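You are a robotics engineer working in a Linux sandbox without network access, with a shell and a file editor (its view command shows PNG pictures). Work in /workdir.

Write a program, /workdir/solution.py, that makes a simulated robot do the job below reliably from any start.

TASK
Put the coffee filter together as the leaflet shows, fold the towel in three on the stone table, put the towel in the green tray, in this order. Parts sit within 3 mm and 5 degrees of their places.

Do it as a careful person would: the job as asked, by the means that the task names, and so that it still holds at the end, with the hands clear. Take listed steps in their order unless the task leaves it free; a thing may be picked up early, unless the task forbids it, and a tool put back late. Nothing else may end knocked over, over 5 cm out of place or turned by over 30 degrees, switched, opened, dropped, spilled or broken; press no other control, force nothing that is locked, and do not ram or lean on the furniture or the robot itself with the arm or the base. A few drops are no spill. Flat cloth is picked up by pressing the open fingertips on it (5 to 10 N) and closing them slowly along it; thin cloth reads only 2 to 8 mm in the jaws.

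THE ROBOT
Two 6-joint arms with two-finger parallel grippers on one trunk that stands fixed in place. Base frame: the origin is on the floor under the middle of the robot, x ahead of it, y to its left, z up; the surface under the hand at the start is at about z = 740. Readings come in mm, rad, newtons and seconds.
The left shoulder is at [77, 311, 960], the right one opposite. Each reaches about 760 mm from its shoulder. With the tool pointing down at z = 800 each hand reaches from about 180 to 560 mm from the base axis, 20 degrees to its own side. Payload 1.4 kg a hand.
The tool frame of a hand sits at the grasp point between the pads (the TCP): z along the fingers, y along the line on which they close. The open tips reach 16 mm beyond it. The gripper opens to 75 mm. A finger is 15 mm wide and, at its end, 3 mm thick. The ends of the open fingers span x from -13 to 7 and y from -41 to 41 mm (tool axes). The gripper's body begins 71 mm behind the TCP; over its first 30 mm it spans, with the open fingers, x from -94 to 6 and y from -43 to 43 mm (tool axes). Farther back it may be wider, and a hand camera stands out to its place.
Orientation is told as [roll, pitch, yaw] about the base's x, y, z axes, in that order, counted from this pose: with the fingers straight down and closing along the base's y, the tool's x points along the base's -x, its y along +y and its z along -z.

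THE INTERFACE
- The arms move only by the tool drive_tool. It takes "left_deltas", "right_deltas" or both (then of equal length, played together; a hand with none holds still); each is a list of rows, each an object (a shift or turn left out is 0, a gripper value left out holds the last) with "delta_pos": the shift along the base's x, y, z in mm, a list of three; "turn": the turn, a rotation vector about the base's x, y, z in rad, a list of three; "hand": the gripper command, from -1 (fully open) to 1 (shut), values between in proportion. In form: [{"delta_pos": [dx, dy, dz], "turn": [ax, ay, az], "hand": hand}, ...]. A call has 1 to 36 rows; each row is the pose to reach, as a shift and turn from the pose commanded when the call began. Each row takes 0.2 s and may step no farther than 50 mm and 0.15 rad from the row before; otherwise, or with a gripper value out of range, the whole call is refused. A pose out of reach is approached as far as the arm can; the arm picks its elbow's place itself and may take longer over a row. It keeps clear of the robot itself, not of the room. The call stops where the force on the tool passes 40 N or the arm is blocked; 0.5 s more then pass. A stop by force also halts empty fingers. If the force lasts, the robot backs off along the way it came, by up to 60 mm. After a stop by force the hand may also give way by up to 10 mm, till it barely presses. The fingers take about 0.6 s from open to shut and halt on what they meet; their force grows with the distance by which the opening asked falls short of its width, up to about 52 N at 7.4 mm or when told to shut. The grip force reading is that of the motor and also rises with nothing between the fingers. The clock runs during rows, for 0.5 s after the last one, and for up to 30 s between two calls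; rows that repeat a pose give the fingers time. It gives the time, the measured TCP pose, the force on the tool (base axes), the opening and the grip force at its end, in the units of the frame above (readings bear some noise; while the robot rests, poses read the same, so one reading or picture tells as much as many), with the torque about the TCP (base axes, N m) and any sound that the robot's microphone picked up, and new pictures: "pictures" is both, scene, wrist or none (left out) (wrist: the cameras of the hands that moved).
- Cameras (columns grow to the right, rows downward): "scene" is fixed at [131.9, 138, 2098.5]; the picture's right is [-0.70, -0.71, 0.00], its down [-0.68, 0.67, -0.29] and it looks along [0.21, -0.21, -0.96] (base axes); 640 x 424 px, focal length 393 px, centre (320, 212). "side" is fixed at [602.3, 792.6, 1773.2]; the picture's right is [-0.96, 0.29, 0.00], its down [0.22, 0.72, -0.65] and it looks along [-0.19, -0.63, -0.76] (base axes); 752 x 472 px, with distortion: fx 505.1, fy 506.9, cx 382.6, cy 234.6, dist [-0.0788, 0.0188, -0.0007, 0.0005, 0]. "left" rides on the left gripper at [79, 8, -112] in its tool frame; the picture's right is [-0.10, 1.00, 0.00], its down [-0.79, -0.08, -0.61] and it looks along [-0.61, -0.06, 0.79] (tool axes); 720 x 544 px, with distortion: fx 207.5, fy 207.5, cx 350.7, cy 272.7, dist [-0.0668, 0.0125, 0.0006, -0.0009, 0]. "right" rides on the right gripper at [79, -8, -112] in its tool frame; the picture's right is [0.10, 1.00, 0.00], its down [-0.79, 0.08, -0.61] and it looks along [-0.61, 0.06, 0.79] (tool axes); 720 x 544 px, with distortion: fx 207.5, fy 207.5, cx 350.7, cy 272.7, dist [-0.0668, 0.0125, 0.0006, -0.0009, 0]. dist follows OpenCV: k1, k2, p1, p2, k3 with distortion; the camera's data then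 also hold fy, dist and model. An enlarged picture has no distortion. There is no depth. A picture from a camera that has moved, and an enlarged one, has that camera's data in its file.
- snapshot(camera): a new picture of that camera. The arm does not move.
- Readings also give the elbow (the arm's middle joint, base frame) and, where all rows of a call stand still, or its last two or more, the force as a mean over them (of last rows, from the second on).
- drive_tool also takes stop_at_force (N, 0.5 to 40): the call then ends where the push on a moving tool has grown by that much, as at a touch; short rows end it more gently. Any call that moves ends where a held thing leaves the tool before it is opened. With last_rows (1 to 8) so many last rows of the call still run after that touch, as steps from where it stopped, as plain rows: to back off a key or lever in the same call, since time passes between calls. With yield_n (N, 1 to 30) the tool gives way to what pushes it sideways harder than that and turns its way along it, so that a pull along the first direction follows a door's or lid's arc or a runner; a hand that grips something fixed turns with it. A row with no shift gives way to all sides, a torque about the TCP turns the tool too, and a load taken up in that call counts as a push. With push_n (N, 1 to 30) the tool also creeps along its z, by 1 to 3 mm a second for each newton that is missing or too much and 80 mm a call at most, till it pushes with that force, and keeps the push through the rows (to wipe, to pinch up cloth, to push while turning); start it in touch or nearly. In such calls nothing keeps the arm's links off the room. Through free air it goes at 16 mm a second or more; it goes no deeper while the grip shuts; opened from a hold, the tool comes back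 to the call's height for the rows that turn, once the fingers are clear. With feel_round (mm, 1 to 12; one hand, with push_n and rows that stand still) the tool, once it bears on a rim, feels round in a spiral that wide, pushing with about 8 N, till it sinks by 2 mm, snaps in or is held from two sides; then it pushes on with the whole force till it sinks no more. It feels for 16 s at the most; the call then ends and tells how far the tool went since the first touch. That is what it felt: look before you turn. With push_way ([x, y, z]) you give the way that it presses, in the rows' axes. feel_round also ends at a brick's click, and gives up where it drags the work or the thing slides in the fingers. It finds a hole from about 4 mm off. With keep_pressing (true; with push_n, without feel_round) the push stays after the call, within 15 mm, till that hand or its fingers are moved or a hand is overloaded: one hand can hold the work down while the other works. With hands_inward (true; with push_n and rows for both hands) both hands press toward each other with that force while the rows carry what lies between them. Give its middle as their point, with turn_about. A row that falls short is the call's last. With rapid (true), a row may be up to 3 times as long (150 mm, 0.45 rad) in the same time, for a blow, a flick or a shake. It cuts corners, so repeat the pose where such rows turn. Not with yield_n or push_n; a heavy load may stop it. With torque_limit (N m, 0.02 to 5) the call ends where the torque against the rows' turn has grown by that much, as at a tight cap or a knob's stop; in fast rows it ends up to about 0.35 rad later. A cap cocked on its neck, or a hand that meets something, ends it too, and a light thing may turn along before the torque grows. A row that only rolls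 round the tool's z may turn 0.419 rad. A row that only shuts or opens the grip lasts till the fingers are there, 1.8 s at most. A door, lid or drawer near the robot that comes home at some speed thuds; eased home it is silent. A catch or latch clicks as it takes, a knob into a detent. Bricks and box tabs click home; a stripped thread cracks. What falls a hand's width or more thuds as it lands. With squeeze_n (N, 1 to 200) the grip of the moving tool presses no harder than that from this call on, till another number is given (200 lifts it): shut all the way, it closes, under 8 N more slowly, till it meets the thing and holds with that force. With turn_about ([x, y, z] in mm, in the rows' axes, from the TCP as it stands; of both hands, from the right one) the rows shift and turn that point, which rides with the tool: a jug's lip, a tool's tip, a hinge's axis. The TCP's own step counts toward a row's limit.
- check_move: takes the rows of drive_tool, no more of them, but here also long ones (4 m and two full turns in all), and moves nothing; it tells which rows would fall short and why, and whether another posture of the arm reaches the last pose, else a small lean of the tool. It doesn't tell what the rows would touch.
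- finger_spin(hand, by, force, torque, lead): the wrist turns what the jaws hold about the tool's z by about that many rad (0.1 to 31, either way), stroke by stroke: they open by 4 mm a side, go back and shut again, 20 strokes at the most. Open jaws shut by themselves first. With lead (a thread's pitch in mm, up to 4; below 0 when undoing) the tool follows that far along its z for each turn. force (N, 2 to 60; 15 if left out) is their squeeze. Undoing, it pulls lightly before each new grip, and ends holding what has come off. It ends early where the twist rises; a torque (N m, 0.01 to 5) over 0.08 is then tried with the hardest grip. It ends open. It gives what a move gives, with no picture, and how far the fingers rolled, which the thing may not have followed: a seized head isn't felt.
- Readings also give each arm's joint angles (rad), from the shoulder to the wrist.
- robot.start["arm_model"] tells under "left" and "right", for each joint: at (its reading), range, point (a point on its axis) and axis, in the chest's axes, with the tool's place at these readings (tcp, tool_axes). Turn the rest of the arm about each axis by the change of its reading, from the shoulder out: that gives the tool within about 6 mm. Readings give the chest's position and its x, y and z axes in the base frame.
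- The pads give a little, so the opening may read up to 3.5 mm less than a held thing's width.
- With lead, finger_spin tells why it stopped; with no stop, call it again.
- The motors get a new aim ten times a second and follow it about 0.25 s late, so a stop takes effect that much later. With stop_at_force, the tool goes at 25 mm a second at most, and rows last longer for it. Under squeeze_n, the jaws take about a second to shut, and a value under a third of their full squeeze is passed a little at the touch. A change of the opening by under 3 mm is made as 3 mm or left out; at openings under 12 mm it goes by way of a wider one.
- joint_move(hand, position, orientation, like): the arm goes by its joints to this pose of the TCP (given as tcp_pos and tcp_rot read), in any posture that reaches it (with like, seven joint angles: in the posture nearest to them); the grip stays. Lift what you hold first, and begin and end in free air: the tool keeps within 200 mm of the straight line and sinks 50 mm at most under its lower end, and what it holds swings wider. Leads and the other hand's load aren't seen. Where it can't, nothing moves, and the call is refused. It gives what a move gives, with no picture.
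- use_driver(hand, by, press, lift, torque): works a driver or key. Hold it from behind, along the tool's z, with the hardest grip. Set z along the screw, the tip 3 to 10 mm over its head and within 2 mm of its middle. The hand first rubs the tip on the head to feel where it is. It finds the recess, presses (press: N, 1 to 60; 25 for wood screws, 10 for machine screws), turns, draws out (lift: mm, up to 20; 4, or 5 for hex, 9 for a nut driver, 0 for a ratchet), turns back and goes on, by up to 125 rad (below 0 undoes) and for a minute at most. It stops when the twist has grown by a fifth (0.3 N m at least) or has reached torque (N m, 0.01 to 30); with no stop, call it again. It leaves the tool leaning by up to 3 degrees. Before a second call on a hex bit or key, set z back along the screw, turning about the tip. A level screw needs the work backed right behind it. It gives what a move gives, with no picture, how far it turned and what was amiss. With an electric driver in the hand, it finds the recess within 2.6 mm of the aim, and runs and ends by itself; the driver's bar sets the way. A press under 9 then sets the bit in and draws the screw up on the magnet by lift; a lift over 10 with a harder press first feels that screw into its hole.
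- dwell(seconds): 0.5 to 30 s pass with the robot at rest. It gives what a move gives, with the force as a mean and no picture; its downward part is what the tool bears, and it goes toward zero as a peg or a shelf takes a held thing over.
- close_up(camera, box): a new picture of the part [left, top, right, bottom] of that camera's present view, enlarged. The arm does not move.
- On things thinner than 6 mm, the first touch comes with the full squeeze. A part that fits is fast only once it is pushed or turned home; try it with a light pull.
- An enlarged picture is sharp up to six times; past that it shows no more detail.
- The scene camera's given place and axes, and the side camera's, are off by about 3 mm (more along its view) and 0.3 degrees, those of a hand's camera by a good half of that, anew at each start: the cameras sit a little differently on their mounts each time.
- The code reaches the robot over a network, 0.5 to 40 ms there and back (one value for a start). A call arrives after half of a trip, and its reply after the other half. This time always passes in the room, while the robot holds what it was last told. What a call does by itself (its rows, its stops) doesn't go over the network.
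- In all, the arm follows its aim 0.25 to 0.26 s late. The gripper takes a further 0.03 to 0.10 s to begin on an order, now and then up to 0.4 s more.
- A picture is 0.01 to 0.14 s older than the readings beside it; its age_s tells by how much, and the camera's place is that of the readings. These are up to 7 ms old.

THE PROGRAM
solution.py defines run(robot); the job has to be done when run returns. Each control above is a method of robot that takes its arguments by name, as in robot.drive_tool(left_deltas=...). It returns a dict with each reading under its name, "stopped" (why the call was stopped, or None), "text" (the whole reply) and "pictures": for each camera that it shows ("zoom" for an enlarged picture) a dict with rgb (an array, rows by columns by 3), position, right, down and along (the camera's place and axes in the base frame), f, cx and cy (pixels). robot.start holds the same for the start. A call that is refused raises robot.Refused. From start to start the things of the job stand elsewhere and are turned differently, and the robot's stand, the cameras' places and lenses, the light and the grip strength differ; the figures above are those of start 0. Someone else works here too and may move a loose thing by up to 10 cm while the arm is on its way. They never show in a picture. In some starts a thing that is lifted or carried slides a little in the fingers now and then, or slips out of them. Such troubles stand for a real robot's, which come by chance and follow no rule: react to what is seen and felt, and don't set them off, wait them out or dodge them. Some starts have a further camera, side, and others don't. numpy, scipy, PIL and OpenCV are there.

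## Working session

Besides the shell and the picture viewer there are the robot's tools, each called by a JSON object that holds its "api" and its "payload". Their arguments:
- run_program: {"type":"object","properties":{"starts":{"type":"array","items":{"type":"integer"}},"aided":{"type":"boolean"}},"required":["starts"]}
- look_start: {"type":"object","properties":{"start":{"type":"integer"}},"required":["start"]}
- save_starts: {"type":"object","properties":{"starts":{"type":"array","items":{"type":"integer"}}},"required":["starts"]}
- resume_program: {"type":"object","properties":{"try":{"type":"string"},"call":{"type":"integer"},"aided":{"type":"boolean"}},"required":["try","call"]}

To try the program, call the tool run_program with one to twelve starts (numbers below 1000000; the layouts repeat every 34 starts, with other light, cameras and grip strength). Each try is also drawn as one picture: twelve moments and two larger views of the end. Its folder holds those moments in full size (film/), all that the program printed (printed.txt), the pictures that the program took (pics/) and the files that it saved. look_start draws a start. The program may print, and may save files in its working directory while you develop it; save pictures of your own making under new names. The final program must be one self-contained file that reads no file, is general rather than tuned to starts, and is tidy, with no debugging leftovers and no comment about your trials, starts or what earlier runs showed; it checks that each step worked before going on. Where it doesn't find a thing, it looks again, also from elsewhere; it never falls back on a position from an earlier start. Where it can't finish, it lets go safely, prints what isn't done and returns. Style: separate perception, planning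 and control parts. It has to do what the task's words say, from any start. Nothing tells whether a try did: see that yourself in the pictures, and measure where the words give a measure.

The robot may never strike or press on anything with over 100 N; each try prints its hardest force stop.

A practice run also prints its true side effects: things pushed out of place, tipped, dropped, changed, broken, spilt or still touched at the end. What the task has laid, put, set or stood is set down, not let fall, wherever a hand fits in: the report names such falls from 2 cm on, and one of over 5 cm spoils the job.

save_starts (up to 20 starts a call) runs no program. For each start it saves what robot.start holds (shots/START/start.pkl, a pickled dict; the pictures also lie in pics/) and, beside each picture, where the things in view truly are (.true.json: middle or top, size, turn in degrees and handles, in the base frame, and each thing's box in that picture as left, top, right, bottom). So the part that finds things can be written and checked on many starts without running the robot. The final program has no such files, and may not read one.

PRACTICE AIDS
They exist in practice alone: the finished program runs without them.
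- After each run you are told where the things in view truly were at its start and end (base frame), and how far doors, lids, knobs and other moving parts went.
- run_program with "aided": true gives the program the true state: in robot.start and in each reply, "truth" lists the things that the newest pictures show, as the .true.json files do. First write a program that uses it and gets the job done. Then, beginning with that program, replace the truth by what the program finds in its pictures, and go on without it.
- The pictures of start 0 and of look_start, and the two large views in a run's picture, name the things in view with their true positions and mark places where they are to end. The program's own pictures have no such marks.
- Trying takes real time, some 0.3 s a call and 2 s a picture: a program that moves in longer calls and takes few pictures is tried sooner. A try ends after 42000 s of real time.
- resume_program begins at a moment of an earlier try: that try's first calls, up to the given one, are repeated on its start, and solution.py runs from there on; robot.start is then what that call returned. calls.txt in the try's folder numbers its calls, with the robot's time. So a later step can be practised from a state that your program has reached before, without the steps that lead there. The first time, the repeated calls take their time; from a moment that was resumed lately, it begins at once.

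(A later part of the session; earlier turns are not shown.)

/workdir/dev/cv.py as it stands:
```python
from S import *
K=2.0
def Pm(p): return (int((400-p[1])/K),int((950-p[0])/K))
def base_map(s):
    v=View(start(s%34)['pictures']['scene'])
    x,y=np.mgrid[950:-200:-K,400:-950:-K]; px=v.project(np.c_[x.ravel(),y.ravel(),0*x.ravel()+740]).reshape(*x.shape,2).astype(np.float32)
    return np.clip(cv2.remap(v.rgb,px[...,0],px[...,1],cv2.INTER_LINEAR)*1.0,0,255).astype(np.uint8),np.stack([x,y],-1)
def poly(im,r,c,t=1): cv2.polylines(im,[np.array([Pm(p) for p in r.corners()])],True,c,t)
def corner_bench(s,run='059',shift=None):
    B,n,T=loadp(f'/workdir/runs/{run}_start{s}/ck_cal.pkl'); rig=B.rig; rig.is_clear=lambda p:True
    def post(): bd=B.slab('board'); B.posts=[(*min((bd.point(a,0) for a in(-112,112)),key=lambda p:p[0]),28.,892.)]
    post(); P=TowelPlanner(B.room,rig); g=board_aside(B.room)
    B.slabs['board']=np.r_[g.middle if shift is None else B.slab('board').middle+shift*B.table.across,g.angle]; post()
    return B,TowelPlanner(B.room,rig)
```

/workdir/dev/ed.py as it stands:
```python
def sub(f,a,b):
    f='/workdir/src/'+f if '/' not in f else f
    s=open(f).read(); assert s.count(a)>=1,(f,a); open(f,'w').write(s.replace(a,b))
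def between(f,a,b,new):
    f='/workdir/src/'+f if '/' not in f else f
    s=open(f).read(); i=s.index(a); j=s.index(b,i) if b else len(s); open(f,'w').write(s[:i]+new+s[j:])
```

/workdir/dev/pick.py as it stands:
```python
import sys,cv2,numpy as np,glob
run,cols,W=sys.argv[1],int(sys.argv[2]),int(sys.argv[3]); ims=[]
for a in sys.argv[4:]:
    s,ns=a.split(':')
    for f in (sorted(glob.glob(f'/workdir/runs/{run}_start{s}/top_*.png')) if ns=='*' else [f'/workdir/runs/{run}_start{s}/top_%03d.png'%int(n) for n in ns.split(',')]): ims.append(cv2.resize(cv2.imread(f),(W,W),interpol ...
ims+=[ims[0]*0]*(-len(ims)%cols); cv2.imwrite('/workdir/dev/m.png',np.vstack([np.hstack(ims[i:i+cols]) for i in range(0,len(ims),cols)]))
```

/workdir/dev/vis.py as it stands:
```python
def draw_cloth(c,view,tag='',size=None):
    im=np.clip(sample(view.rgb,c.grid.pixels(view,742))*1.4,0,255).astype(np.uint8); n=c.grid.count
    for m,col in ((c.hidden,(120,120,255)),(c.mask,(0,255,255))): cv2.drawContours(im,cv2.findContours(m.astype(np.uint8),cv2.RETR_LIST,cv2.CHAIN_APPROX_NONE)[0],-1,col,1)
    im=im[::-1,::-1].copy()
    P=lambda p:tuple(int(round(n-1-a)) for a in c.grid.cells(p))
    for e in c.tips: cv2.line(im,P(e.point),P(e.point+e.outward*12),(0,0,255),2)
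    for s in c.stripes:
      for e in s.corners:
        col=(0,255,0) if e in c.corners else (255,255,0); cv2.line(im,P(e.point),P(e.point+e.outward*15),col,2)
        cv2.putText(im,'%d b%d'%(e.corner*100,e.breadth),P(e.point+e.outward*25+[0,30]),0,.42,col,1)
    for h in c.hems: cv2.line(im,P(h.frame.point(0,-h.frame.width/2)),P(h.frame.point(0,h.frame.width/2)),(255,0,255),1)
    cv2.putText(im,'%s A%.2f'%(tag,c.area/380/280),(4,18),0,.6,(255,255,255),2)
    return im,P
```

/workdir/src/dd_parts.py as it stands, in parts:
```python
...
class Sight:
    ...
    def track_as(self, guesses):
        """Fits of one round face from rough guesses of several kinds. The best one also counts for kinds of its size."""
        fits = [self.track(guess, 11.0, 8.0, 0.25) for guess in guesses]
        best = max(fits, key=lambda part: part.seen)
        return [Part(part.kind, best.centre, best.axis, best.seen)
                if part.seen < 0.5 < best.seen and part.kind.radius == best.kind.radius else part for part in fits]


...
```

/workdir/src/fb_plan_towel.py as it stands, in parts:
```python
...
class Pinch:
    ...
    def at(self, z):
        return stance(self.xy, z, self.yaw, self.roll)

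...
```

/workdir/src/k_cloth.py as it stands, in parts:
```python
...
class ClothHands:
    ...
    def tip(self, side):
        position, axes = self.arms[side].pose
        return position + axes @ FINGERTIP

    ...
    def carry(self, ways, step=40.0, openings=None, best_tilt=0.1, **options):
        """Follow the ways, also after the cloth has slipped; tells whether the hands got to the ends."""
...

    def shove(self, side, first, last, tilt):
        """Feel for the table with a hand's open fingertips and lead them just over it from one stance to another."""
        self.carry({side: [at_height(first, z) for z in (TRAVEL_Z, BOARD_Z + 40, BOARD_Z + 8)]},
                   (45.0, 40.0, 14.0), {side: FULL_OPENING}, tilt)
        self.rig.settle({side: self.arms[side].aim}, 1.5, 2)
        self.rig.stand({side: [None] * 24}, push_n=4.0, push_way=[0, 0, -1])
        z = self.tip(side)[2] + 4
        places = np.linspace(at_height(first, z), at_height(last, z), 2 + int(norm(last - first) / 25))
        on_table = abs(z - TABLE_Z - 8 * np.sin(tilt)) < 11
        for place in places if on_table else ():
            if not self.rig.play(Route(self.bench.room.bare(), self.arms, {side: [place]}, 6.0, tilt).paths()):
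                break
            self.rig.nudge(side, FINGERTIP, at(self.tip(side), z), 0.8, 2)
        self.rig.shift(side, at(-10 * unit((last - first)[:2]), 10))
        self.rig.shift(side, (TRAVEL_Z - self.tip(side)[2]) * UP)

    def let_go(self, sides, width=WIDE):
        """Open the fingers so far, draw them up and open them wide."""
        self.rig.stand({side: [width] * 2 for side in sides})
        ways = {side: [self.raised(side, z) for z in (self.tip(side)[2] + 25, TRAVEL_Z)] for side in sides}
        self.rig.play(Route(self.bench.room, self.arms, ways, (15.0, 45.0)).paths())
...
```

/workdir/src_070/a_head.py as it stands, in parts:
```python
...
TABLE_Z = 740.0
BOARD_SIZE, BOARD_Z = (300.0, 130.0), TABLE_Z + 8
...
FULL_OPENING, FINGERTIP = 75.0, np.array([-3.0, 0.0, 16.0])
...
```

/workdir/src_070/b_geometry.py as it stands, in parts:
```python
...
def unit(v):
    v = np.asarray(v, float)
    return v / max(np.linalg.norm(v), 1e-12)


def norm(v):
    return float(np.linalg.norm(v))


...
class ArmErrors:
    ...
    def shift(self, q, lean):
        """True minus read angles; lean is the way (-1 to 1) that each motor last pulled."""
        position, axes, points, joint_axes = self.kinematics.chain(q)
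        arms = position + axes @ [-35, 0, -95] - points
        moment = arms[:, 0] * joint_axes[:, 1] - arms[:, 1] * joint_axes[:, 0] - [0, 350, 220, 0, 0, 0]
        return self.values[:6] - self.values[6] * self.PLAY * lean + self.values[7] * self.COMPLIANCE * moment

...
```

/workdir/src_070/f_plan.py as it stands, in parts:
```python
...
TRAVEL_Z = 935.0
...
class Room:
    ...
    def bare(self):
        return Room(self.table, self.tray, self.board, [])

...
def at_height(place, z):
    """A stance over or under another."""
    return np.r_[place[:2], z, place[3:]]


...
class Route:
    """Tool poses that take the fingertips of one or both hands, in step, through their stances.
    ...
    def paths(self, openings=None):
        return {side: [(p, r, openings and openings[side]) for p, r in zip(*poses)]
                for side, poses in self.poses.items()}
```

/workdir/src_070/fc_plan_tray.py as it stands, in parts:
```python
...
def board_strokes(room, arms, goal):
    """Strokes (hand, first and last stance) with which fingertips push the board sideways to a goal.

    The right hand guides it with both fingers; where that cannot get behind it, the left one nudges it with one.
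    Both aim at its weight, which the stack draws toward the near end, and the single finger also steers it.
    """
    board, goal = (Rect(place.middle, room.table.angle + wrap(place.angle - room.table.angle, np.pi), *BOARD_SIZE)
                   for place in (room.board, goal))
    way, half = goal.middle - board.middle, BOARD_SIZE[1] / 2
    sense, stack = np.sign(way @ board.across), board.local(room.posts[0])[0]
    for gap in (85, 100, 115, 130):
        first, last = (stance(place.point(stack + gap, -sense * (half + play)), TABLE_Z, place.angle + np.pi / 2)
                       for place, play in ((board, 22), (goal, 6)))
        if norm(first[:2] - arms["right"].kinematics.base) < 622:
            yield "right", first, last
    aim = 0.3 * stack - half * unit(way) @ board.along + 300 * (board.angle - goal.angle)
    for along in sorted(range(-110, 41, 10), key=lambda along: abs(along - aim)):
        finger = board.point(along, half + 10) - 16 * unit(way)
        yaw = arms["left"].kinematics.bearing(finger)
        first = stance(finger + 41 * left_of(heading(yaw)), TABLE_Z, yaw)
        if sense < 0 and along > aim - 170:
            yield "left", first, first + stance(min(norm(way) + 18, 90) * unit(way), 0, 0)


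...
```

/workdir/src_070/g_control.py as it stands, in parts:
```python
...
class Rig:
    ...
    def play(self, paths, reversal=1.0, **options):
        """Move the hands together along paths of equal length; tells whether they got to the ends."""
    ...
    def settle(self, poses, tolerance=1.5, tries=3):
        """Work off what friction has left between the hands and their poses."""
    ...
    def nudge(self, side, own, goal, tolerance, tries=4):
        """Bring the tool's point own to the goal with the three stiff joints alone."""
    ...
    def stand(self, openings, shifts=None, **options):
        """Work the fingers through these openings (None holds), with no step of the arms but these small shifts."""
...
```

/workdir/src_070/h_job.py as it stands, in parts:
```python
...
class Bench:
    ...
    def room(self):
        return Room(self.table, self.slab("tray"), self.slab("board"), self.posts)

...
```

{"api": "resume_program", "payload": {"try": "070_start320", "call": 207, "aided": true}}

```text
start 320: the program ran to its end; ended at 488 s after 206 calls; force stops 3, the hardest at 41 N; side effects: none; picture: runs/071_start320/film.png
truly, at the start (base frame, mm): plain filter cup middle [322.0, -41.0, 777.0], turned 1.0 degrees; pierced filter chamber middle [556.0, -161.0, 782.0], turned -131.0 degrees; filter plunger middle [375.0, 34.0, 773.0], turned 134.0 degrees; filter lid middle [451.0, -129.0, 761.0], turned 45.0 degrees; towel middle [319.0, -360.0, 762.0], its own corners [[338.0, -398.0, 741.0], [236.0, -412.0, 741.0], [274.0, -429.0, 776.0], [438.0, -299.0, 741.0]], 21% lying open; stone table top [350.0, -421.0, 740.0], turned -135.0 degrees; towel tray top [35.0, -461.0, 744.0], turned -134.0 degrees; coffee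 filter board middle [426.0, -105.0, 744.0], turned -135.0 degrees; green tray middle [35.0, -461.0, 751.0], turned -134.0 degrees
truly, at the end (base frame, mm): plain filter cup middle [326.0, -14.0, 777.0], turned -2.0 degrees; pierced filter chamber middle [327.0, -13.0, 833.0], turned -108.0 degrees; filter plunger middle [326.0, -15.0, 831.0], turned 162.0 degrees; filter lid middle [327.0, -12.0, 873.0], turned 65.0 degrees; towel middle [319.0, -360.0, 762.0], its own corners [[338.0, -398.0, 741.0], [236.0, -412.0, 741.0], [274.0, -429.0, 776.0], [438.0, -299.0, 741.0]], 21% lying open; towel tray top [35.0, -461.0, 744.0], turned -134.0 degrees; green tray middle [35.0, -461.0, 751.0], turned -134.0 degrees; coffee filter board middle [414.0, -110.0, 744.0], turned -138.0 degrees
```

```bash
cd /workdir; cut -c1-175 runs/071_start320/log.txt | head -130
```

```text
LANE None
#211 t=208/11 r[14] [335.2, -126.9, 775.6] F[-0.4, -0.2, 1.2] op 74.9 
#212 t=208/12 r[1] [331.9, -139.3, 775.3] F[1.4, 0.7, -3.0] op 74.9 
#213 t=209/13 r[1] [332.0, -136.0, 776.2] F[1.6, 1.1, -1.4] op 74.9 
#214 t=215/18 r[24] [332.7, -133.3, 760.6] F[2.7, 0.7, -1.4] op 74.9 {'push_n': 4.0, 'push_way': [0, 0, -1]}
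#215 t=215/19 r[1] [333.8, -135.6, 764.6] F[0.9, -0.2, -2.4] op 74.9 
#217 t=217/21 r[1] [332.1, -137.1, 763.8] F[-1.0, -1.3, 2.5] op 74.9 
#219 t=219/23 r[1] [332.5, -136.2, 763.0] F[-1.8, -1.7, 0.9] op 74.9 
#220 t=220/25 r[5] [347.2, -118.8, 765.0] F[-2.9, -5.8, 9.0] op 74.7 
#222 t=223/32 r[5] [349.9, -116.9, 764.0] F[-6.3, -8.7, 19.7] op 74.5 
#224 t=225/37 r[1] [350.0, -116.9, 764.7] F[-1.2, -5.2, 14.0] op 74.7 
#226 t=227/41 r[1] [350.1, -116.7, 764.9] F[-0.9, -4.9, 13.8] op 74.9 
#227 t=228/44 r[9] [349.3, -117.2, 764.6] F[1.1, -0.3, 10.4] op 74.7  stops so far: 1, the hardest at 40 N stopped in row 4 (right hand): the force on the tool passed its limi
#228 t=229/46 r[2] [344.0, -124.5, 772.8] F[2.1, 1.7, -2.6] op 74.9  stops so far: 1, the hardest at 40 N
#229 t=233/50 r[19] [342.4, -127.2, 959.9] F[0.0, 1.1, -1.7] op 74.9  stops so far: 1, the hardest at 40 N
#230 t=236/53 r[8] [179.2, -328.5, 1040.5] F[-0.6, 1.3, -1.5] op 74.9  stops so far: 1, the hardest at 40 N
SHOVE #210-232 right [[326, -139], [515, 18]] tilt 0.35 ([426.0, -105.0], -135.0, [-118, -25], 873.0) -> ([427.0, -104.0], -135.0, [-130, 0], 873.0)
#234 t=241/59 r[14] [336.3, -138.0, 770.9] F[-0.1, -0.1, 2.2] op 74.9  stops so far: 1, the hardest at 40 N
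#235 t=242/60 r[1] [340.9, -135.3, 777.7] F[1.4, 1.3, -2.2] op 74.9  stops so far: 1, the hardest at 40 N
#236 t=242/61 r[1] [339.0, -137.4, 777.8] F[-1.9, -1.0, 0.1] op 74.9  stops so far: 1, the hardest at 40 N
#237 t=248/66 r[24] [335.1, -139.5, 759.7] F[0.7, 0.5, 6.6] op 74.9 {'push_n': 4.0, 'push_way': [0, 0, -1]} stops so far: 1, the hardest at 40 N
#238 t=248/67 r[1] [338.7, -136.5, 763.1] F[1.9, 2.1, -2.5] op 74.9  stops so far: 1, the hardest at 40 N
#240 t=250/69 r[1] [338.9, -137.4, 763.6] F[2.1, 0.9, -1.6] op 74.9  stops so far: 1, the hardest at 40 N
#242 t=253/72 r[4] [350.0, -124.7, 760.8] F[-3.7, -2.5, 0.8] op 74.9  stops so far: 1, the hardest at 40 N
#244 t=254/76 r[1] [350.9, -123.9, 765.5] F[2.6, 1.9, -0.5] op 74.9  stops so far: 1, the hardest at 40 N
#246 t=256/77 r[1] [351.7, -122.8, 765.6] F[-0.6, -0.5, 0.6] op 74.9  stops so far: 1, the hardest at 40 N
#247 t=258/80 r[6] [354.4, -119.7, 763.6] F[-6.9, -8.5, 21.0] op 74.7  stops so far: 1, the hardest at 40 N
#249 t=260/84 r[1] [354.6, -119.2, 764.4] F[-1.2, -4.6, 12.8] op 74.7  stops so far: 1, the hardest at 40 N
#251 t=262/88 r[9] [353.8, -120.3, 764.2] F[0.9, -0.9, 8.9] op 74.7  stops so far: 2, the hardest at 41 N stopped in row 5 (right hand): the force on the tool passed its limit
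#252 t=263/90 r[2] [350.2, -127.2, 773.5] F[1.6, 1.7, -1.4] op 74.9  stops so far: 2, the hardest at 41 N
#253 t=268/94 r[19] [348.4, -128.1, 958.0] F[-0.8, -0.5, -1.5] op 74.9  stops so far: 2, the hardest at 41 N
#254 t=270/96 r[8] [181.1, -331.2, 1036.8] F[-1.6, 0.0, -2.2] op 74.9  stops so far: 2, the hardest at 41 N
SHOVE #233-256 right [[332, -142], [515, 18]] tilt 0.35 ([427.0, -104.0], -135.0, [-130, 0], 873.0) -> ([429.0, -102.0], -135.0, [-131, 0], 873.0)
#259 t=276/104 r[14] [335.1, -132.2, 775.2] F[0.1, 0.8, 1.4] op 74.9  stops so far: 2, the hardest at 41 N
#260 t=276/105 r[1] [336.7, -129.7, 775.9] F[0.5, -0.2, -1.5] op 74.9  stops so far: 2, the hardest at 41 N
#261 t=282/111 r[24] [338.3, -127.7, 761.2] F[2.1, 0.4, -1.8] op 74.9 {'push_n': 4.0, 'push_way': [0, 0, -1]} stops so far: 2, the hardest at 41 N
#262 t=282/112 r[1] [336.8, -133.3, 765.7] F[0.3, 0.7, -2.5] op 74.9  stops so far: 2, the hardest at 41 N
#264 t=284/113 r[1] [334.8, -134.6, 764.3] F[-1.8, -1.5, 0.8] op 74.9  stops so far: 2, the hardest at 41 N
#266 t=286/115 r[1] [336.7, -133.8, 763.8] F[-2.1, -2.0, 0.9] op 74.9  stops so far: 2, the hardest at 41 N
#267 t=288/117 r[5] [350.6, -117.1, 764.9] F[-2.5, -5.3, 6.4] op 74.7  stops so far: 2, the hardest at 41 N
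#269 t=289/121 r[1] [350.6, -116.8, 765.3] F[2.2, -3.6, 4.1] op 74.7  stops so far: 2, the hardest at 41 N
#271 t=291/124 r[1] [350.5, -117.0, 765.6] F[1.9, -0.3, 0.9] op 74.9  stops so far: 2, the hardest at 41 N
#272 t=293/127 r[5] [352.5, -115.6, 763.5] F[-6.6, -9.2, 21.5] op 74.5  stops so far: 2, the hardest at 41 N
#274 t=294/131 r[1] [353.1, -115.6, 764.5] F[-1.6, -4.5, 11.7] op 74.7  stops so far: 2, the hardest at 41 N
#276 t=296/134 r[1] [353.4, -115.6, 764.6] F[-0.9, -2.7, 12.2] op 74.9  stops so far: 2, the hardest at 41 N
#277 t=298/137 r[9] [352.1, -116.5, 763.9] F[0.8, -0.8, 11.5] op 74.9  stops so far: 3, the hardest at 41 N stopped in row 5 (right hand): the force on the tool passed its lim
#278 t=299/139 r[2] [347.7, -123.3, 773.1] F[2.0, 1.8, -2.9] op 74.9  stops so far: 3, the hardest at 41 N
#279 t=303/143 r[19] [346.2, -125.2, 958.0] F[0.5, -0.6, -2.7] op 74.9  stops so far: 3, the hardest at 41 N
#280 t=305/145 r[8] [181.3, -329.4, 1038.2] F[-0.3, 0.7, -2.2] op 74.9  stops so far: 3, the hardest at 41 N
SHOVE #258-282 right [[330, -136], [515, 18]] tilt 0.35 ([429.0, -102.0], -135.0, [-131, 0], 873.0) -> ([429.0, -101.0], -135.0, [-130, 0], 873.0)
#284 t=310/152 r[14] [336.8, -136.5, 776.4] F[-0.3, -0.2, 2.0] op 74.9  stops so far: 3, the hardest at 41 N
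#285 t=311/152 r[1] [340.9, -133.3, 774.8] F[-1.3, -1.3, 1.4] op 74.9  stops so far: 3, the hardest at 41 N
#286 t=312/153 r[1] [340.9, -132.1, 776.1] F[1.5, 0.5, -2.1] op 74.9  stops so far: 3, the hardest at 41 N
#287 t=317/159 r[24] [337.9, -133.5, 760.4] F[1.7, 0.3, 1.2] op 74.9 {'push_n': 4.0, 'push_way': [0, 0, -1]} stops so far: 3, the hardest at 41 N
#288 t=318/160 r[1] [341.5, -133.5, 763.3] F[0.5, 1.4, -2.8] op 74.9  stops so far: 3, the hardest at 41 N
#290 t=320/162 r[1] [338.5, -134.4, 763.2] F[2.7, 1.0, -2.5] op 74.9  stops so far: 3, the hardest at 41 N
#292 t=322/164 r[1] [342.5, -132.8, 765.3] F[-1.0, -1.1, -0.2] op 74.9  stops so far: 3, the hardest at 41 N
#293 t=323/166 r[4] [353.2, -121.0, 764.1] F[-2.8, -5.1, 5.9] op 74.9  stops so far: 3, the hardest at 41 N
#295 t=325/170 r[5] [373.2, -100.8, 764.5] F[-3.8, -3.5, 3.8] op 75.1  stops so far: 3, the hardest at 41 N
#297 t=328/175 r[5] [391.1, -85.9, 765.3] F[-4.7, -4.2, 5.1] op 74.9  stops so far: 3, the hardest at 41 N
#299 t=330/178 r[1] [391.3, -86.4, 765.6] F[0.5, -0.1, 5.4] op 74.9  stops so far: 3, the hardest at 41 N
#301 t=333/183 r[5] [410.4, -68.5, 765.3] F[-5.9, -3.2, 5.3] op 75.1  stops so far: 3, the hardest at 41 N
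#303 t=334/187 r[1] [410.6, -68.2, 766.0] F[-1.6, -1.8, 2.8] op 75.1  stops so far: 3, the hardest at 41 N
#305 t=337/191 r[4] [429.3, -50.2, 767.8] F[-3.2, -3.3, 0.9] op 75.1  stops so far: 3, the hardest at 41 N
#307 t=339/195 r[1] [429.7, -50.6, 767.3] F[-3.6, -2.6, 6.6] op 75.1  stops so far: 3, the hardest at 41 N
#309 t=340/198 r[1] [429.7, -50.8, 767.3] F[0.7, -1.4, 9.5] op 75.1  stops so far: 3, the hardest at 41 N
#310 t=342/201 r[4] [432.1, -48.9, 765.9] F[-9.0, -5.0, 14.1] op 74.9  stops so far: 3, the hardest at 41 N
#312 t=344/207 r[5] [468.4, -16.5, 766.9] F[-6.1, -5.6, 13.5] op 74.9  stops so far: 3, the hardest at 41 N
#314 t=347/212 r[5] [480.0, -4.1, 767.2] F[-7.3, -7.0, 11.1] op 74.9  stops so far: 3, the hardest at 41 N
#316 t=350/217 r[5] [502.0, 13.7, 768.1] F[-6.3, -5.7, 7.7] op 74.9  stops so far: 3, the hardest at 41 N
#318 t=352/221 r[5] [516.1, 27.0, 768.7] F[-6.1, -7.2, 5.7] op 74.9  stops so far: 3, the hardest at 41 N
#320 t=354/225 r[2] [516.8, 22.7, 775.1] F[5.2, 3.4, -1.2] op 74.9  stops so far: 3, the hardest at 41 N
#321 t=359/229 r[19] [516.8, 22.2, 965.4] F[-2.8, -1.0, -0.8] op 74.9  stops so far: 3, the hardest at 41 N
#322 t=362/232 r[13] [175.7, -331.5, 1038.2] F[0.1, 1.5, -1.0] op 74.9  stops so far: 3, the hardest at 41 N
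SHOVE #283-324 right [[334, -138], [515, 18]] tilt 0.35 ([429.0, -101.0], -135.0, [-130, 0], 873.0) -> ([588.0, 40.0], -137.0, [-131, -3], 873.0)
LANE (array([ 480., -220.]), 0.0, {'left': (array([ 320., -250.]), array([368.4,  30.9])), 'right': (array([320., -70.]), array([ 227.9, -339.7]))})
#328 t=371/246 l[20] [627.6, 180.3, 772.2] F[-0.5, 0.5, 1.0] op 75.1  stops so far: 3, the hardest at 41 N
#329 t=372/247 l[1] [627.0, 177.4, 772.4] F[7.5, -1.6, -0.7] op 75.1  stops so far: 3, the hardest at 41 N
#330 t=372/248 l[1] [628.3, 174.5, 777.4] F[5.8, -0.6, -0.9] op 75.1  stops so far: 3, the hardest at 41 N
#331 t=378/254 l[24] [625.4, 174.8, 756.5] F[2.5, 2.2, 5.0] op 74.9 {'push_n': 4.0, 'push_way': [0, 0, -1]} stops so far: 3, the hardest at 41 N
#332 t=378/255 l[1] [630.8, 177.2, 759.8] F[-7.0, 1.0, 1.2] op 75.1  stops so far: 3, the hardest at 41 N
#334 t=381/257 l[4] [620.2, 167.7, 758.7] F[6.9, 1.4, 2.1] op 74.7  stops so far: 3, the hardest at 41 N
#336 t=383/261 l[4] [589.1, 145.2, 757.6] F[6.7, 0.5, 1.3] op 74.9  stops so far: 3, the hardest at 41 N
#338 t=385/265 l[1] [588.7, 145.0, 758.3] F[7.3, -0.7, -1.6] op 74.9  stops so far: 3, the hardest at 41 N
#340 t=387/269 l[1] [587.8, 145.3, 760.1] F[-2.2, 0.8, -2.0] op 75.1  stops so far: 3, the hardest at 41 N
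#341 t=388/271 l[3] [576.1, 138.1, 759.4] F[5.9, 1.3, 1.6] op 74.9  stops so far: 3, the hardest at 41 N
#343 t=390/276 l[4] [556.2, 117.0, 758.7] F[5.1, -0.1, 0.0] op 74.9  stops so far: 3, the hardest at 41 N
#345 t=392/280 l[2] [558.3, 121.4, 768.4] F[-2.3, 1.0, -0.5] op 75.1  stops so far: 3, the hardest at 41 N
#346 t=397/285 l[19] [553.9, 123.9, 951.3] F[-5.1, 1.8, -3.0] op 75.1  stops so far: 3, the hardest at 41 N
#347 t=400/287 l[12] [180.7, 331.6, 1036.6] F[-0.1, -0.2, -1.5] op 75.1  stops so far: 3, the hardest at 41 N
SHOVE #327-349 left [[628, 166], [557, 110]] tilt 0.40 ([588.0, 40.0], -137.0, [-131, -3], 873.0) -> ([536.0, -4.0], -135.0, [-131, 0], 873.0)
#351 t=406/295 l[18] [577.8, 137.5, 773.2] F[0.4, 0.0, 1.0] op 75.1  stops so far: 3, the hardest at 41 N
#352 t=406/295 l[1] [585.3, 131.9, 774.6] F[-6.2, 2.6, 0.2] op 75.1  stops so far: 3, the hardest at 41 N
#353 t=407/296 l[1] [576.4, 133.8, 773.3] F[4.0, -1.0, -1.4] op 75.1  stops so far: 3, the hardest at 41 N
#354 t=412/302 l[24] [575.1, 133.6, 757.1] F[-2.6, 0.6, 6.4] op 75.1 {'push_n': 4.0, 'push_way': [0, 0, -1]} stops so far: 3, the hardest at 41 N
#355 t=414/303 l[2] [576.3, 134.8, 756.6] F[-7.2, 1.2, 5.6] op 75.1  stops so far: 3, the hardest at 41 N
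#357 t=415/305 l[1] [576.5, 134.9, 757.8] F[2.8, -1.5, 2.5] op 75.1  stops so far: 3, the hardest at 41 N
#359 t=417/307 l[1] [576.1, 134.0, 758.2] F[6.6, -2.0, 0.6] op 75.1  stops so far: 3, the hardest at 41 N
#360 t=418/309 l[4] [571.8, 122.8, 760.1] F[6.9, -0.4, 0.2] op 74.9  stops so far: 3, the hardest at 41 N
#362 t=420/311 l[1] [572.5, 123.0, 759.7] F[2.5, -1.2, -0.9] op 75.1  stops so far: 3, the hardest at 41 N
#364 t=422/312 l[1] [572.9, 123.8, 760.0] F[0.6, -0.4, -1.9] op 75.1  stops so far: 3, the hardest at 41 N
#365 t=424/316 l[6] [546.7, 99.8, 759.8] F[6.8, -1.6, -0.5] op 74.9  stops so far: 3, the hardest at 41 N
#367 t=426/321 l[4] [536.6, 89.1, 761.0] F[6.6, -1.1, 0.1] op 74.9  stops so far: 3, the hardest at 41 N
#369 t=429/326 l[4] [517.7, 69.0, 760.4] F[4.9, 0.0, -0.2] op 74.9  stops so far: 3, the hardest at 41 N
#371 t=430/330 l[1] [518.3, 70.9, 759.5] F[-4.6, 3.2, 0.5] op 75.1  stops so far: 3, the hardest at 41 N
#373 t=432/333 l[1] [518.3, 71.2, 758.8] F[-3.0, 2.6, 1.5] op 74.9  stops so far: 3, the hardest at 41 N
#374 t=433/335 l[2] [515.8, 76.7, 766.6] F[0.3, -1.1, -2.1] op 75.1  stops so far: 3, the hardest at 41 N
#375 t=438/339 l[19] [511.6, 77.8, 955.7] F[0.7, -0.3, -0.8] op 75.1  stops so far: 3, the hardest at 41 N
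#376 t=440/342 l[12] [177.2, 333.1, 1038.5] F[-1.1, 0.3, -1.2] op 75.1  stops so far: 3, the hardest at 41 N
SHOVE #350-378 left [[579, 123], [514, 62]] tilt 0.30 ([536.0, -4.0], -135.0, [-131, 0], 873.0) -> ([493.0, -48.0], -133.0, [-131, 0], 873.0)
#380 t=447/349 r[20] [520.6, 41.7, 777.3] F[-0.7, -0.3, 1.9] op 74.9  stops so far: 3, the hardest at 41 N
#381 t=448/350 r[1] [519.2, 41.4, 776.8] F[5.7, 4.4, -1.2] op 74.9  stops so far: 3, the hardest at 41 N
#382 t=448/351 r[1] [521.9, 46.7, 786.2] F[-5.1, -3.3, 0.1] op 74.9  stops so far: 3, the hardest at 41 N
#383 t=454/357 r[24] [515.8, 43.1, 762.4] F[0.3, -0.2, 7.1] op 74.9 {'push_n': 4.0, 'push_way': [0, 0, -1]} stops so far: 3, the hardest at 41 N
#384 t=455/358 r[2] [518.1, 41.1, 762.7] F[0.7, 1.5, 6.5] op 75.1  stops so far: 3, the hardest at 41 N
#386 t=456/360 r[1] [519.0, 41.0, 764.1] F[-2.3, 0.4, 1.2] op 75.1  stops so far: 3, the hardest at 41 N
#388 t=458/362 r[1] [518.9, 41.6, 765.4] F[6.5, 4.1, -0.5] op 75.1  stops so far: 3, the hardest at 41 N
#389 t=460/364 r[4] [514.5, 31.0, 767.4] F[7.3, 4.2, -1.3] op 74.9  stops so far: 3, the hardest at 41 N
#391 t=462/368 r[1] [514.4, 31.0, 766.7] F[1.6, 2.1, 0.8] op 74.9  stops so far: 3, the hardest at 41 N
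#393 t=464/373 r[5] [494.3, 17.3, 769.2] F[4.3, 4.1, 0.8] op 74.9  stops so far: 3, the hardest at 41 N
#395 t=466/378 r[1] [494.5, 18.2, 766.5] F[-0.1, 0.8, 3.0] op 74.9  stops so far: 3, the hardest at 41 N
#397 t=468/382 r[1] [494.6, 18.3, 766.0] F[-0.8, -0.5, 1.7] op 74.9  stops so far: 3, the hardest at 41 N
#398 t=469/386 r[5] [478.7, -0.4, 766.5] F[4.4, 3.8, 1.0] op 74.9  stops so far: 3, the hardest at 41 N
#400 t=471/390 r[1] [478.4, -0.5, 765.8] F[-1.0, 1.2, 2.1] op 74.9  stops so far: 3, the hardest at 41 N
#402 t=474/395 r[4] [466.5, -9.2, 766.1] F[5.3, 3.7, 2.0] op 74.9  stops so far: 3, the hardest at 41 N
#404 t=475/399 r[1] [466.2, -9.3, 764.9] F[-1.9, -1.2, 5.3] op 74.9  stops so far: 3, the hardest at 41 N
#406 t=478/404 r[5] [447.0, -28.5, 765.0] F[4.1, 4.0, 3.0] op 74.9  stops so far: 3, the hardest at 41 N
#408 t=480/407 r[2] [442.2, -30.9, 768.3] F[-2.4, -2.4, 1.2] op 74.9  stops so far: 3, the hardest at 41 N
#409 t=484/412 r[19] [436.6, -34.5, 957.8] F[1.6, 0.3, -1.2] op 74.9  stops so far: 3, the hardest at 41 N
#410 t=487/415 r[11] [183.1, -333.3, 1040.0] F[-0.3, -0.1, -1.2] op 74.9  stops so far: 3, the hardest at 41 N
```

```bash
cd /workdir/dev; cat > /tmp/p.py <<'E'
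from ed import *
between('k_cloth.py','    def shove(self','        self.rig.shift(side, at(-10 * unit(','''    def shove(self, side, first, last, tilt):
        """Feel for the table with a hand's open fingertips and lead them just over it from one stance to another.

        They are eased up where they drag on the table, and give up where they jam on it.
        """
        arm = self.arms[side]
        self.carry({side: [at_height(first, z) for z in (TRAVEL_Z, BOARD_Z + 40, BOARD_Z + 8)]},
                   (45.0, 40.0, 14.0), {side: FULL_OPENING}, tilt)
        self.rig.settle({side: arm.aim}, 1.5, 2)
        self.rig.stand({side: [None] * 24}, push_n=4.0, push_way=[0, 0, -1])
        z = self.tip(side)[2] + 4.5
        on_table = abs(z - TABLE_Z - 8 * np.sin(tilt)) < 11
        for place in np.linspace(first, last, 2 + int(norm(last - first) / 20)) if on_table else ():
            route = Route(self.bench.room.bare(), self.arms, {side: [at_height(place, z)]}, 6.0, tilt)
            if not self.rig.play(route.paths()) or arm.force[2] > 18:
                break
            drags = arm.force[2] > 5.5
            z += 0.7 * drags
            self.rig.nudge(side, FINGERTIP, at(self.tip(side), z + 1.5 * drags), 0.8, 2)
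''')
sub('fc_plan_tray.py','for gap in (85, 100, 115, 130):','for gap in (95, 110, 125):')
sub('dd_parts.py','Fits of one round face from rough guesses of several kinds. The best one also counts for kinds of its size.','Fits of one round face from rough guesses of several kinds. The best also counts for kinds of its size.')
E
PYTHONPATH=.:$PYTHONPATH python3 /tmp/p.py; sed -n '/def shove/,/def let_go/p' ../src/k_cloth.py; ls ../runs/070_start406/top_* | xargs -n1 basename | sed 's/top_//;s/.png//' | sort -n | tr '\n' ' '; python3 pick.py 070 5 330 338:824,839,885,1270,1285,1295 406:709,724,869,884,898,913,924,1105,1120
```

```text
    def shove(self, side, first, last, tilt):
        """Feel for the table with a hand's open fingertips and lead them just over it from one stance to another.

        They are eased up where they drag on the table, and give up where they jam on it.
        """
        arm = self.arms[side]
        self.carry({side: [at_height(first, z) for z in (TRAVEL_Z, BOARD_Z + 40, BOARD_Z + 8)]},
                   (45.0, 40.0, 14.0), {side: FULL_OPENING}, tilt)
        self.rig.settle({side: arm.aim}, 1.5, 2)
        self.rig.stand({side: [None] * 24}, push_n=4.0, push_way=[0, 0, -1])
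        z = self.tip(side)[2] + 4.5
        on_table = abs(z - TABLE_Z - 8 * np.sin(tilt)) < 11
        for place in np.linspace(first, last, 2 + int(norm(last - first) / 20)) if on_table else ():
            route = Route(self.bench.room.bare(), self.arms, {side: [at_height(place, z)]}, 6.0, tilt)
            if not self.rig.play(route.paths()) or arm.force[2] > 18:
                break
            drags = arm.force[2] > 5.5
            z += 0.7 * drags
            self.rig.nudge(side, FINGERTIP, at(self.tip(side), z + 1.5 * drags), 0.8, 2)
        self.rig.shift(side, at(-10 * unit((last - first)[:2]), 10))
        self.rig.shift(side, (TRAVEL_Z - self.tip(side)[2]) * UP)

    def let_go(self, sides, width=WIDE):
386 398 411 416 432 437 445 457 470 475 489 504 518 523 539 545 560 572 583 596 608 619 631 647 653 664 676 689 695 709 724 735 749 754 767 776 780 785 803 808 825 830 848 854 869 884 898 913 923 936 944 948 963 973 985 999 1012 1025 1030 1045 1056 1068 1084 1090 1105 1120 1131 1144 1151 1162 1169 1190 1210 1225 [ WARN:0@0.060] global loadsave.cpp:275 findDecoder imread_('/workdir/runs/070_start406/top_924.png'): can't open/read file: check file path/integrity
Traceback (most recent call last):
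  File "/workdir/dev/pick.py", line 5, in <module>
    for f in (sorted(glob.glob(f'/workdir/runs/{run}_start{s}/top_*.png')) if ns=='*' else [f'/workdir/runs/{run}_start{s}/top_%03d.png'%int(n) for n in ns.split(',')]): ims.append(cv2.resize(cv2.imread(f),(W,W),interpolation=cv2.INTER_AREA))
                                                                                                                                                                                     ~~~~~~~~~~^^^^^^^^^^^^^^^^^^^^^^^^^^^^^^^^^^^^^^^^^^^^^^^^^^
cv2.error: OpenCV(4.12.0) /io/opencv/modules/imgproc/src/resize.cpp:4208: error: (-215:Assertion failed) !ssize.empty() in function 'resize'
```

```bash
cd /workdir/dev; python3 pick.py 070 5 330 338:824,839,885,1270,1285,1295 406:709,724,869,884,898,913,923,1105,1120
```

```text
(no output)
```

View /workdir/dev/m.png

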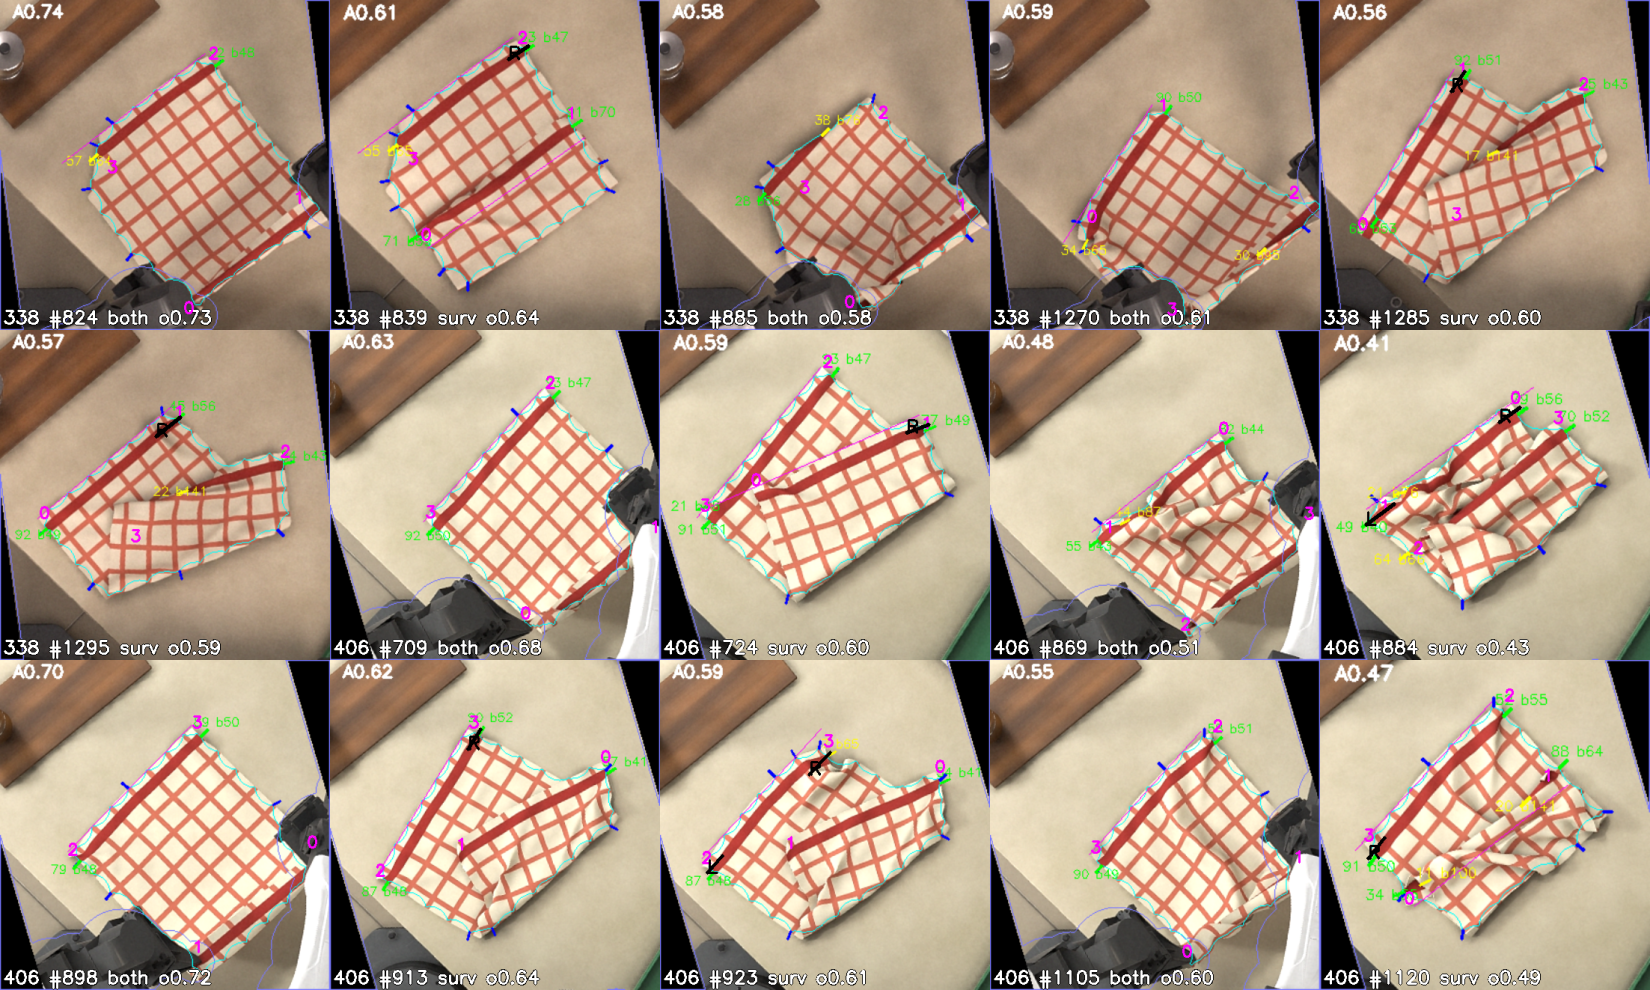

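```bash
cd /workdir/dev; cat S.py t100.py | cut -c1-240; sed -n 1,72p tw.py | cut -c1-260
```

```text
# loads the current src modules into one namespace:  from S import *
import glob as _g, json, os, pickle, sys, time, glob
for _f in sorted(_g.glob('/workdir/src/*.py')): exec(compile(open(_f).read(),_f,'exec'),globals())
np.set_printoptions(precision=2,suppress=True,linewidth=170)
def truth(s):
    th={}
    for f in glob.glob(f'/workdir/shots/{s%34}/pics/*.true.json'):
        for t in json.load(open(f))['things']: th[t['name']]=t
    return th
def start(s): return pickle.load(open(f'/workdir/shots/{s}/start.pkl','rb'))
def loadv(f):
    f=f[:-4] if f.endswith('.png') else f
    j=f+'.json' if os.path.exists(f+'.json') else os.path.join(os.path.dirname(f),'000_'+f.split('_')[-1]+'.json')
    c=json.load(open(j)); c['rgb']=cv2.imread(f+'.png')[:,:,::-1].copy(); return View(c)
def save_montage(ims,cols,W=None,f='/workdir/dev/m.png'):
    if W: ims=[cv2.resize(i,(W,int(i.shape[0]*W/i.shape[1])),interpolation=cv2.INTER_AREA) for i in ims]
    ims=[np.dstack([i]*3) if i.ndim==2 else i for i in ims]
    H=max(i.shape[0] for i in ims); W=max(i.shape[1] for i in ims)
    ims=[np.pad(i,((0,H-i.shape[0]),(0,W-i.shape[1]),(0,0))) for i in ims]; ims+=[ims[0]*0]*(-len(ims)%cols)
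    cv2.imwrite(f,np.vstack([np.hstack(ims[i:i+cols]) for i in range(0,len(ims),cols)])[:,:,::-1])
sys.modules['<run_path>']=sys.modules[__name__]
def scatter(x,y,c,title='',W=480):
    im=np.full((W,W,3),255,np.uint8); x,y=np.asarray(x,float),np.asarray(y,float)
    if not len(x): return im
    lo=np.array([x.min(),y.min()]); hi=np.array([x.max(),y.max()])+1e-6; P=lambda a,b:(int(35+(a-lo[0])/(hi[0]-lo[0])*(W-45)),int(W-25-(b-lo[1])/(hi[1]-lo[1])*(W-50)))
    for k in (0,1):
        st=10**np.floor(np.log10(hi[k]-lo[k])); st=st/5 if (hi[k]-lo[k])/st<2 else st/2 if (hi[k]-lo[k])/st<5 else st
        for t in np.arange(np.ceil(lo[k]/st)*st,hi[k],st):
            a,b=(P(t,lo[1]),P(t,hi[1])) if k==0 else (P(lo[0],t),P(hi[0],t)); cv2.line(im,a,b,(220,220,220)); cv2.putText(im,'%g'%round(t,4),(a[0]-12,W-8) if k==0 else (0,a[1]+4),0,.4,(0,0,0))
    for a,b,k in zip(x,y,np.broadcast_to(c,x.shape)): cv2.circle(im,P(a,b),2,[(0,0,255),(255,0,0),(0,160,0),(0,0,0)][int(k)],-1)
    cv2.putText(im,title,(40,15),0,.5,(0,0,0)); return im
def loadp(f):
    class U(pickle.Unpickler):
        def find_class(s,m,n):
            return globals()[n] if n in globals() and not m.startswith('numpy') else super().find_class(m,n)
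    return U(open(f,'rb')).load()
def cloth_of(f):
    v,t,slabs,to,origin,count,col,lane,tag,hid=loadp(f); hid=np.unpackbits(hid)[:count*count].reshape(count,count)>0
    sl={n:Rect(p[:2],p[2],*SLABS[n][0]) for n,p in slabs.items()}; tb=table_frame(sl['tray'],sl['board'])
    c=Cloth(v,origin+count*.75,count*.75,col,lambda xy:(tb.distance(xy)>40)|(sl['board'].distance(xy)<4),lambda xy:cv2.dilate(cv2.resize(hid.astype(np.uint8),xy.shape[:2]),disc(int(os.environ.get('DIL',0))))>0)
    c.lane,c.C,c.tag,c.view=lane,np.array(t['own_corners'])+to,tag,v; return c
from cv import *
def why(P,ways,step=40.,bt=0.1):
    r=Route(P.room,P.arms,ways,step,bt); out=['lack %.0f gap %.0f'%(r.lack,r.arm_gap)]
    for side,(p,R) in r.poses.items():
        arm=P.arms[side]; b=arm_balls(arm,p,R); sp=np.nan_to_num(P.room.ball_space(arm,b),nan=99); spb=np.nan_to_num(Room(P.room.table,P.room.tray,P.room.board,[]).ball_space(arm,b),nan=99); re=arm.reaches(p,R); r0=arm.reaches(p,R,0.)
        bad=np.where((sp<14)|~re)[0]
        if len(bad): out.append(f"{side} bad {bad.tolist()[:1]}..{bad.tolist()[-1:]}/{len(p)} at {p[bad[0]].astype(int)} space {sp.min():.0f} bare {spb.min():.0f} unreach {(~re).sum()} hard {(~r0).sum()}")
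    return ' | '.join(out)
def load(s,n,run='069'):
    J=loadp(f'/workdir/runs/{run}_start{s}/trouble_{n}.pkl'); J.rig.is_clear=lambda p:True; return J,J.planner,J.hands
if __name__=='__main__':
  for s in (252,286,304,372,406):
    for l in open(f'/workdir/runs/069_start{s}/log.txt'):
        if not l.startswith('TROUBLE'): continue
        n=int(l.split()[1][1:]); kind=l.split()[-1]; J,P,H=load(s,n); held=H.holding()
        print('==',s,n,kind,held,{k:np.round(H.stance(k),1).tolist() for k in SIDES})
        if 'from_one_hand>go' in kind:
            for side in (held or SIDES):
                first,last=P.tail_lines[side]; spot=first+.25*(last-first)
                for w in P.lookouts(OTHER[side],spot): print('    ',OTHER[side],why(P,w,45.))
        elif 'from_one_hand>carry' in kind:
            side=held[0]; first,last=P.tail_lines[side]
            print('    ',why(P,{side: [H.raised(side, TABLE_Z + 160)] + P.through(side, [(first, CORNER_HANG_Z)])[side]}))
        elif 'lift' in kind:
            ws=list(P.gathers({k:H.stance(k) for k in SIDES}, TABLE_Z + hang_depth(J.span) + 25, max(J.span - 20, NARROW)))
            w=min(ws,key=lambda w:Route(P.room,P.arms,w,40.).lack); print('    span',int(J.span),why(P,w))
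        else:
            w=list(P.leans({k:H.stance(k) for k in SIDES}))[-1]; print('    ',why(P,w))
exec(open('/workdir/dev/vis.py').read())
DEV={}
def posts_from_truth(B):
    T=B.rig.robot.truth; B.posts=[(*(np.array(T[n]['centre'])+toff(B))[:2],32.,895. if 'cup' in n else 825.) for n in T if 'filter' in n and 'board' not in n and 'leaflet' not in n]
def tcorners(J): return np.array(J.rig.robot.truth['towel']['own_corners'])+toff(J.bench)
def put(im,txt): cv2.putText(im,txt,(4,432),0,.8,(0,0,0),4); cv2.putText(im,txt,(4,432),0,.8,(255,255,255),2)
_look=TowelJob.look
def dev_look(self,camera,*a,**k):
    c=_look(self,camera,*a,**k); spy=self.rig.robot; v=self.rig.true_view(camera,View(spy.last['pictures']['zoom'])); t=spy.truth['towel']; C=tcorners(self); tag=sys._getframe(1).f_code.co_name.replace('from_','')[:4]+'F'*bool(self.folded)+'H'*bool(self.by_hem
    im,P0=draw_cloth(c,v,''); f=441/len(im); im=cv2.resize(im,(441,441)); P=lambda p:tuple(int(a*f) for a in P0(p))
    put(im,'%d #%d %s o%.2f'%(start_no(),spy.n,tag,t['lies_open']))
    for i,p in enumerate(C): cv2.putText(im,str(i),P(p),0,.7,(255,0,255),2)
    TowelJob.im=(im,P,'top_%03d.png'%spy.n); cv2.imwrite(TowelJob.im[2],im[...,::-1])
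    print('LOOK #%d'%spy.n,tag,np.c_[self.planner.lane.local(C),C[:,2]-740].astype(int).tolist(),[int(norm(C[i]-C[i-1])) for i in range(4)],t['lies_open'],t['top_z'],'hems',[(int(h.frame.width),len(h.corners),int(h.flaw),int(h.overhang)) for h in c.hems],{k:v 
    pickle.dump((v,t,self.bench.slabs,toff(self.bench),c.grid.origin,c.grid.count,self.bench.table_colours[camera],self.planner.lane,tag,np.packbits(c.hidden)),open('look_%03d.pkl'%spy.n,'wb'))
    return c
TowelJob.look=dev_look
_pinch=ClothHands.pinch
def dev_pinch(self,pinches):
    if hasattr(TowelJob,'im'):
        im,P,f=TowelJob.im
        for h,p in pinches.items():
            d=left_of(heading(p.yaw))*p.width/2; cv2.line(im,P(p.xy-d),P(p.xy+d),(0,0,0),3); cv2.putText(im,h[0].upper(),P(p.xy+d),0,.8,(0,0,0),2)
        cv2.imwrite(f,im[...,::-1])
    held=_pinch(self,pinches)
    for h,p in pinches.items():
        print('PINCH #%d'%self.rig.robot.n,h,'flat' if p.edge.flat else 'end' if p.edge.body is not None else 'tip','V%s b%d w%d'%(getattr(p.edge,'v','-'),p.edge.breadth,p.width),'op',self.arms[h].opening,'tilt %.2f'%np.arccos(-self.arms[h].aim[1][2,2]),'err',
        if DEV.get('shots') and p.edge.flat: shot(self.bench,self,h,'',45)
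    return held
ClothHands.pinch=dev_pinch
def side_top(J,tag,P=None,rad=330):
    B=J.bench; B.rig.rest(); side_view(B.rig.robot,at(J.planner.lane.point(-90,0),930) if P is None else P,rad); im=B.rig.robot.last['pictures']['zoom']['rgb']; w=im.shape[1]; im=cv2.resize(im[:,w//2-236:w//2+236],(441,441))
    im=np.clip(im*1.3,0,255).astype(np.uint8); put(im,'%d #%d %s'%(start_no(),B.rig.robot.n,tag)); cv2.imwrite('top_%03d.png'%B.rig.robot.n,im[...,::-1])
def holds(J):
    C=tcorners(J); return {h:(int(np.linalg.norm(C-J.hands.tip(h),axis=1).argmin()),int(np.linalg.norm(C-J.hands.tip(h),axis=1).min()),J.rig.arms[h].opening) for h in J.hands.holding(SIDES)}
_hl=hang_length
def hang_length(view,tip,table):
    L=_hl(view,tip,table); J=DEV['J']; C=tcorners(J); print('HANG #%d est %d true %d'%(J.rig.robot.n,L,tip[2]-C[:,2].min()),holds(J))
    pickle.dump((view,tip,table,C),open('hang_%03d.pkl'%J.rig.robot.n,'wb')); return L
_spread=TowelJob.stretch
def dev_spread(self,*q):
    a=self.span; DEV['T']=[]; s=_spread(self,*q); self.rig.picture('scene'); print('SPREAD #%d'%self.rig.robot.n,int(a),int(self.span),holds(self),DEV['T'][-2:],'hang',int(self.hands.tip('left')[2]-tcorners(self)[:,2].min()),'of',int(self.hands.tip('left')[2]-
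TowelJob.stretch=dev_spread
_ten=ClothHands.tension
def dev_ten(self):
    t=_ten(self); DEV['T'].append((int(self.span()),round(float(t),1))); return t
ClothHands.tension=dev_ten
_press=ClothHands.press
def dev_press(self,w,sh,sq):
    if sq>20: print('STIFF',{h:self.arms[h].opening for h in w})
    _press(self,w,sh,sq)
ClothHands.press=dev_press
_pd=TowelJob.put_down
def dev_pd(self):
    import traceback; e=sys.exc_info(); spy=self.rig.robot
    print('TROUBLE #%d'%spy.n,e[1],'>'.join(f.name for f in traceback.extract_tb(e[2]) if 'dev_' not in f.name))
    self.rig.robot=None; pickle.dump(self,open('trouble_%03d.pkl'%spy.n,'wb')); self.rig.robot=spy; _pd(self)
TowelJob.put_down=dev_pd
_sv=TowelJob.survey
def dev_sv(self):
    self.bench.park()
    if self.folded: checkpoint(self,self.rig,'f_%d'%(self.rig.robot.n+1))
    if self.rig.robot.t>DEV.get('limit',1e9): raise SystemError('time')
    return _sv(self)
TowelJob.survey=dev_sv
for _n in ('from_one_hand','from_both_hands'):
    def _w(f):
        def dev_g(J):
            if J.rig.robot.t>DEV.get('limit',1e9)+60: raise SystemError('time')
            return f(J)
        return dev_g
    setattr(TowelJob,_n,_w(getattr(TowelJob,_n)))
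```

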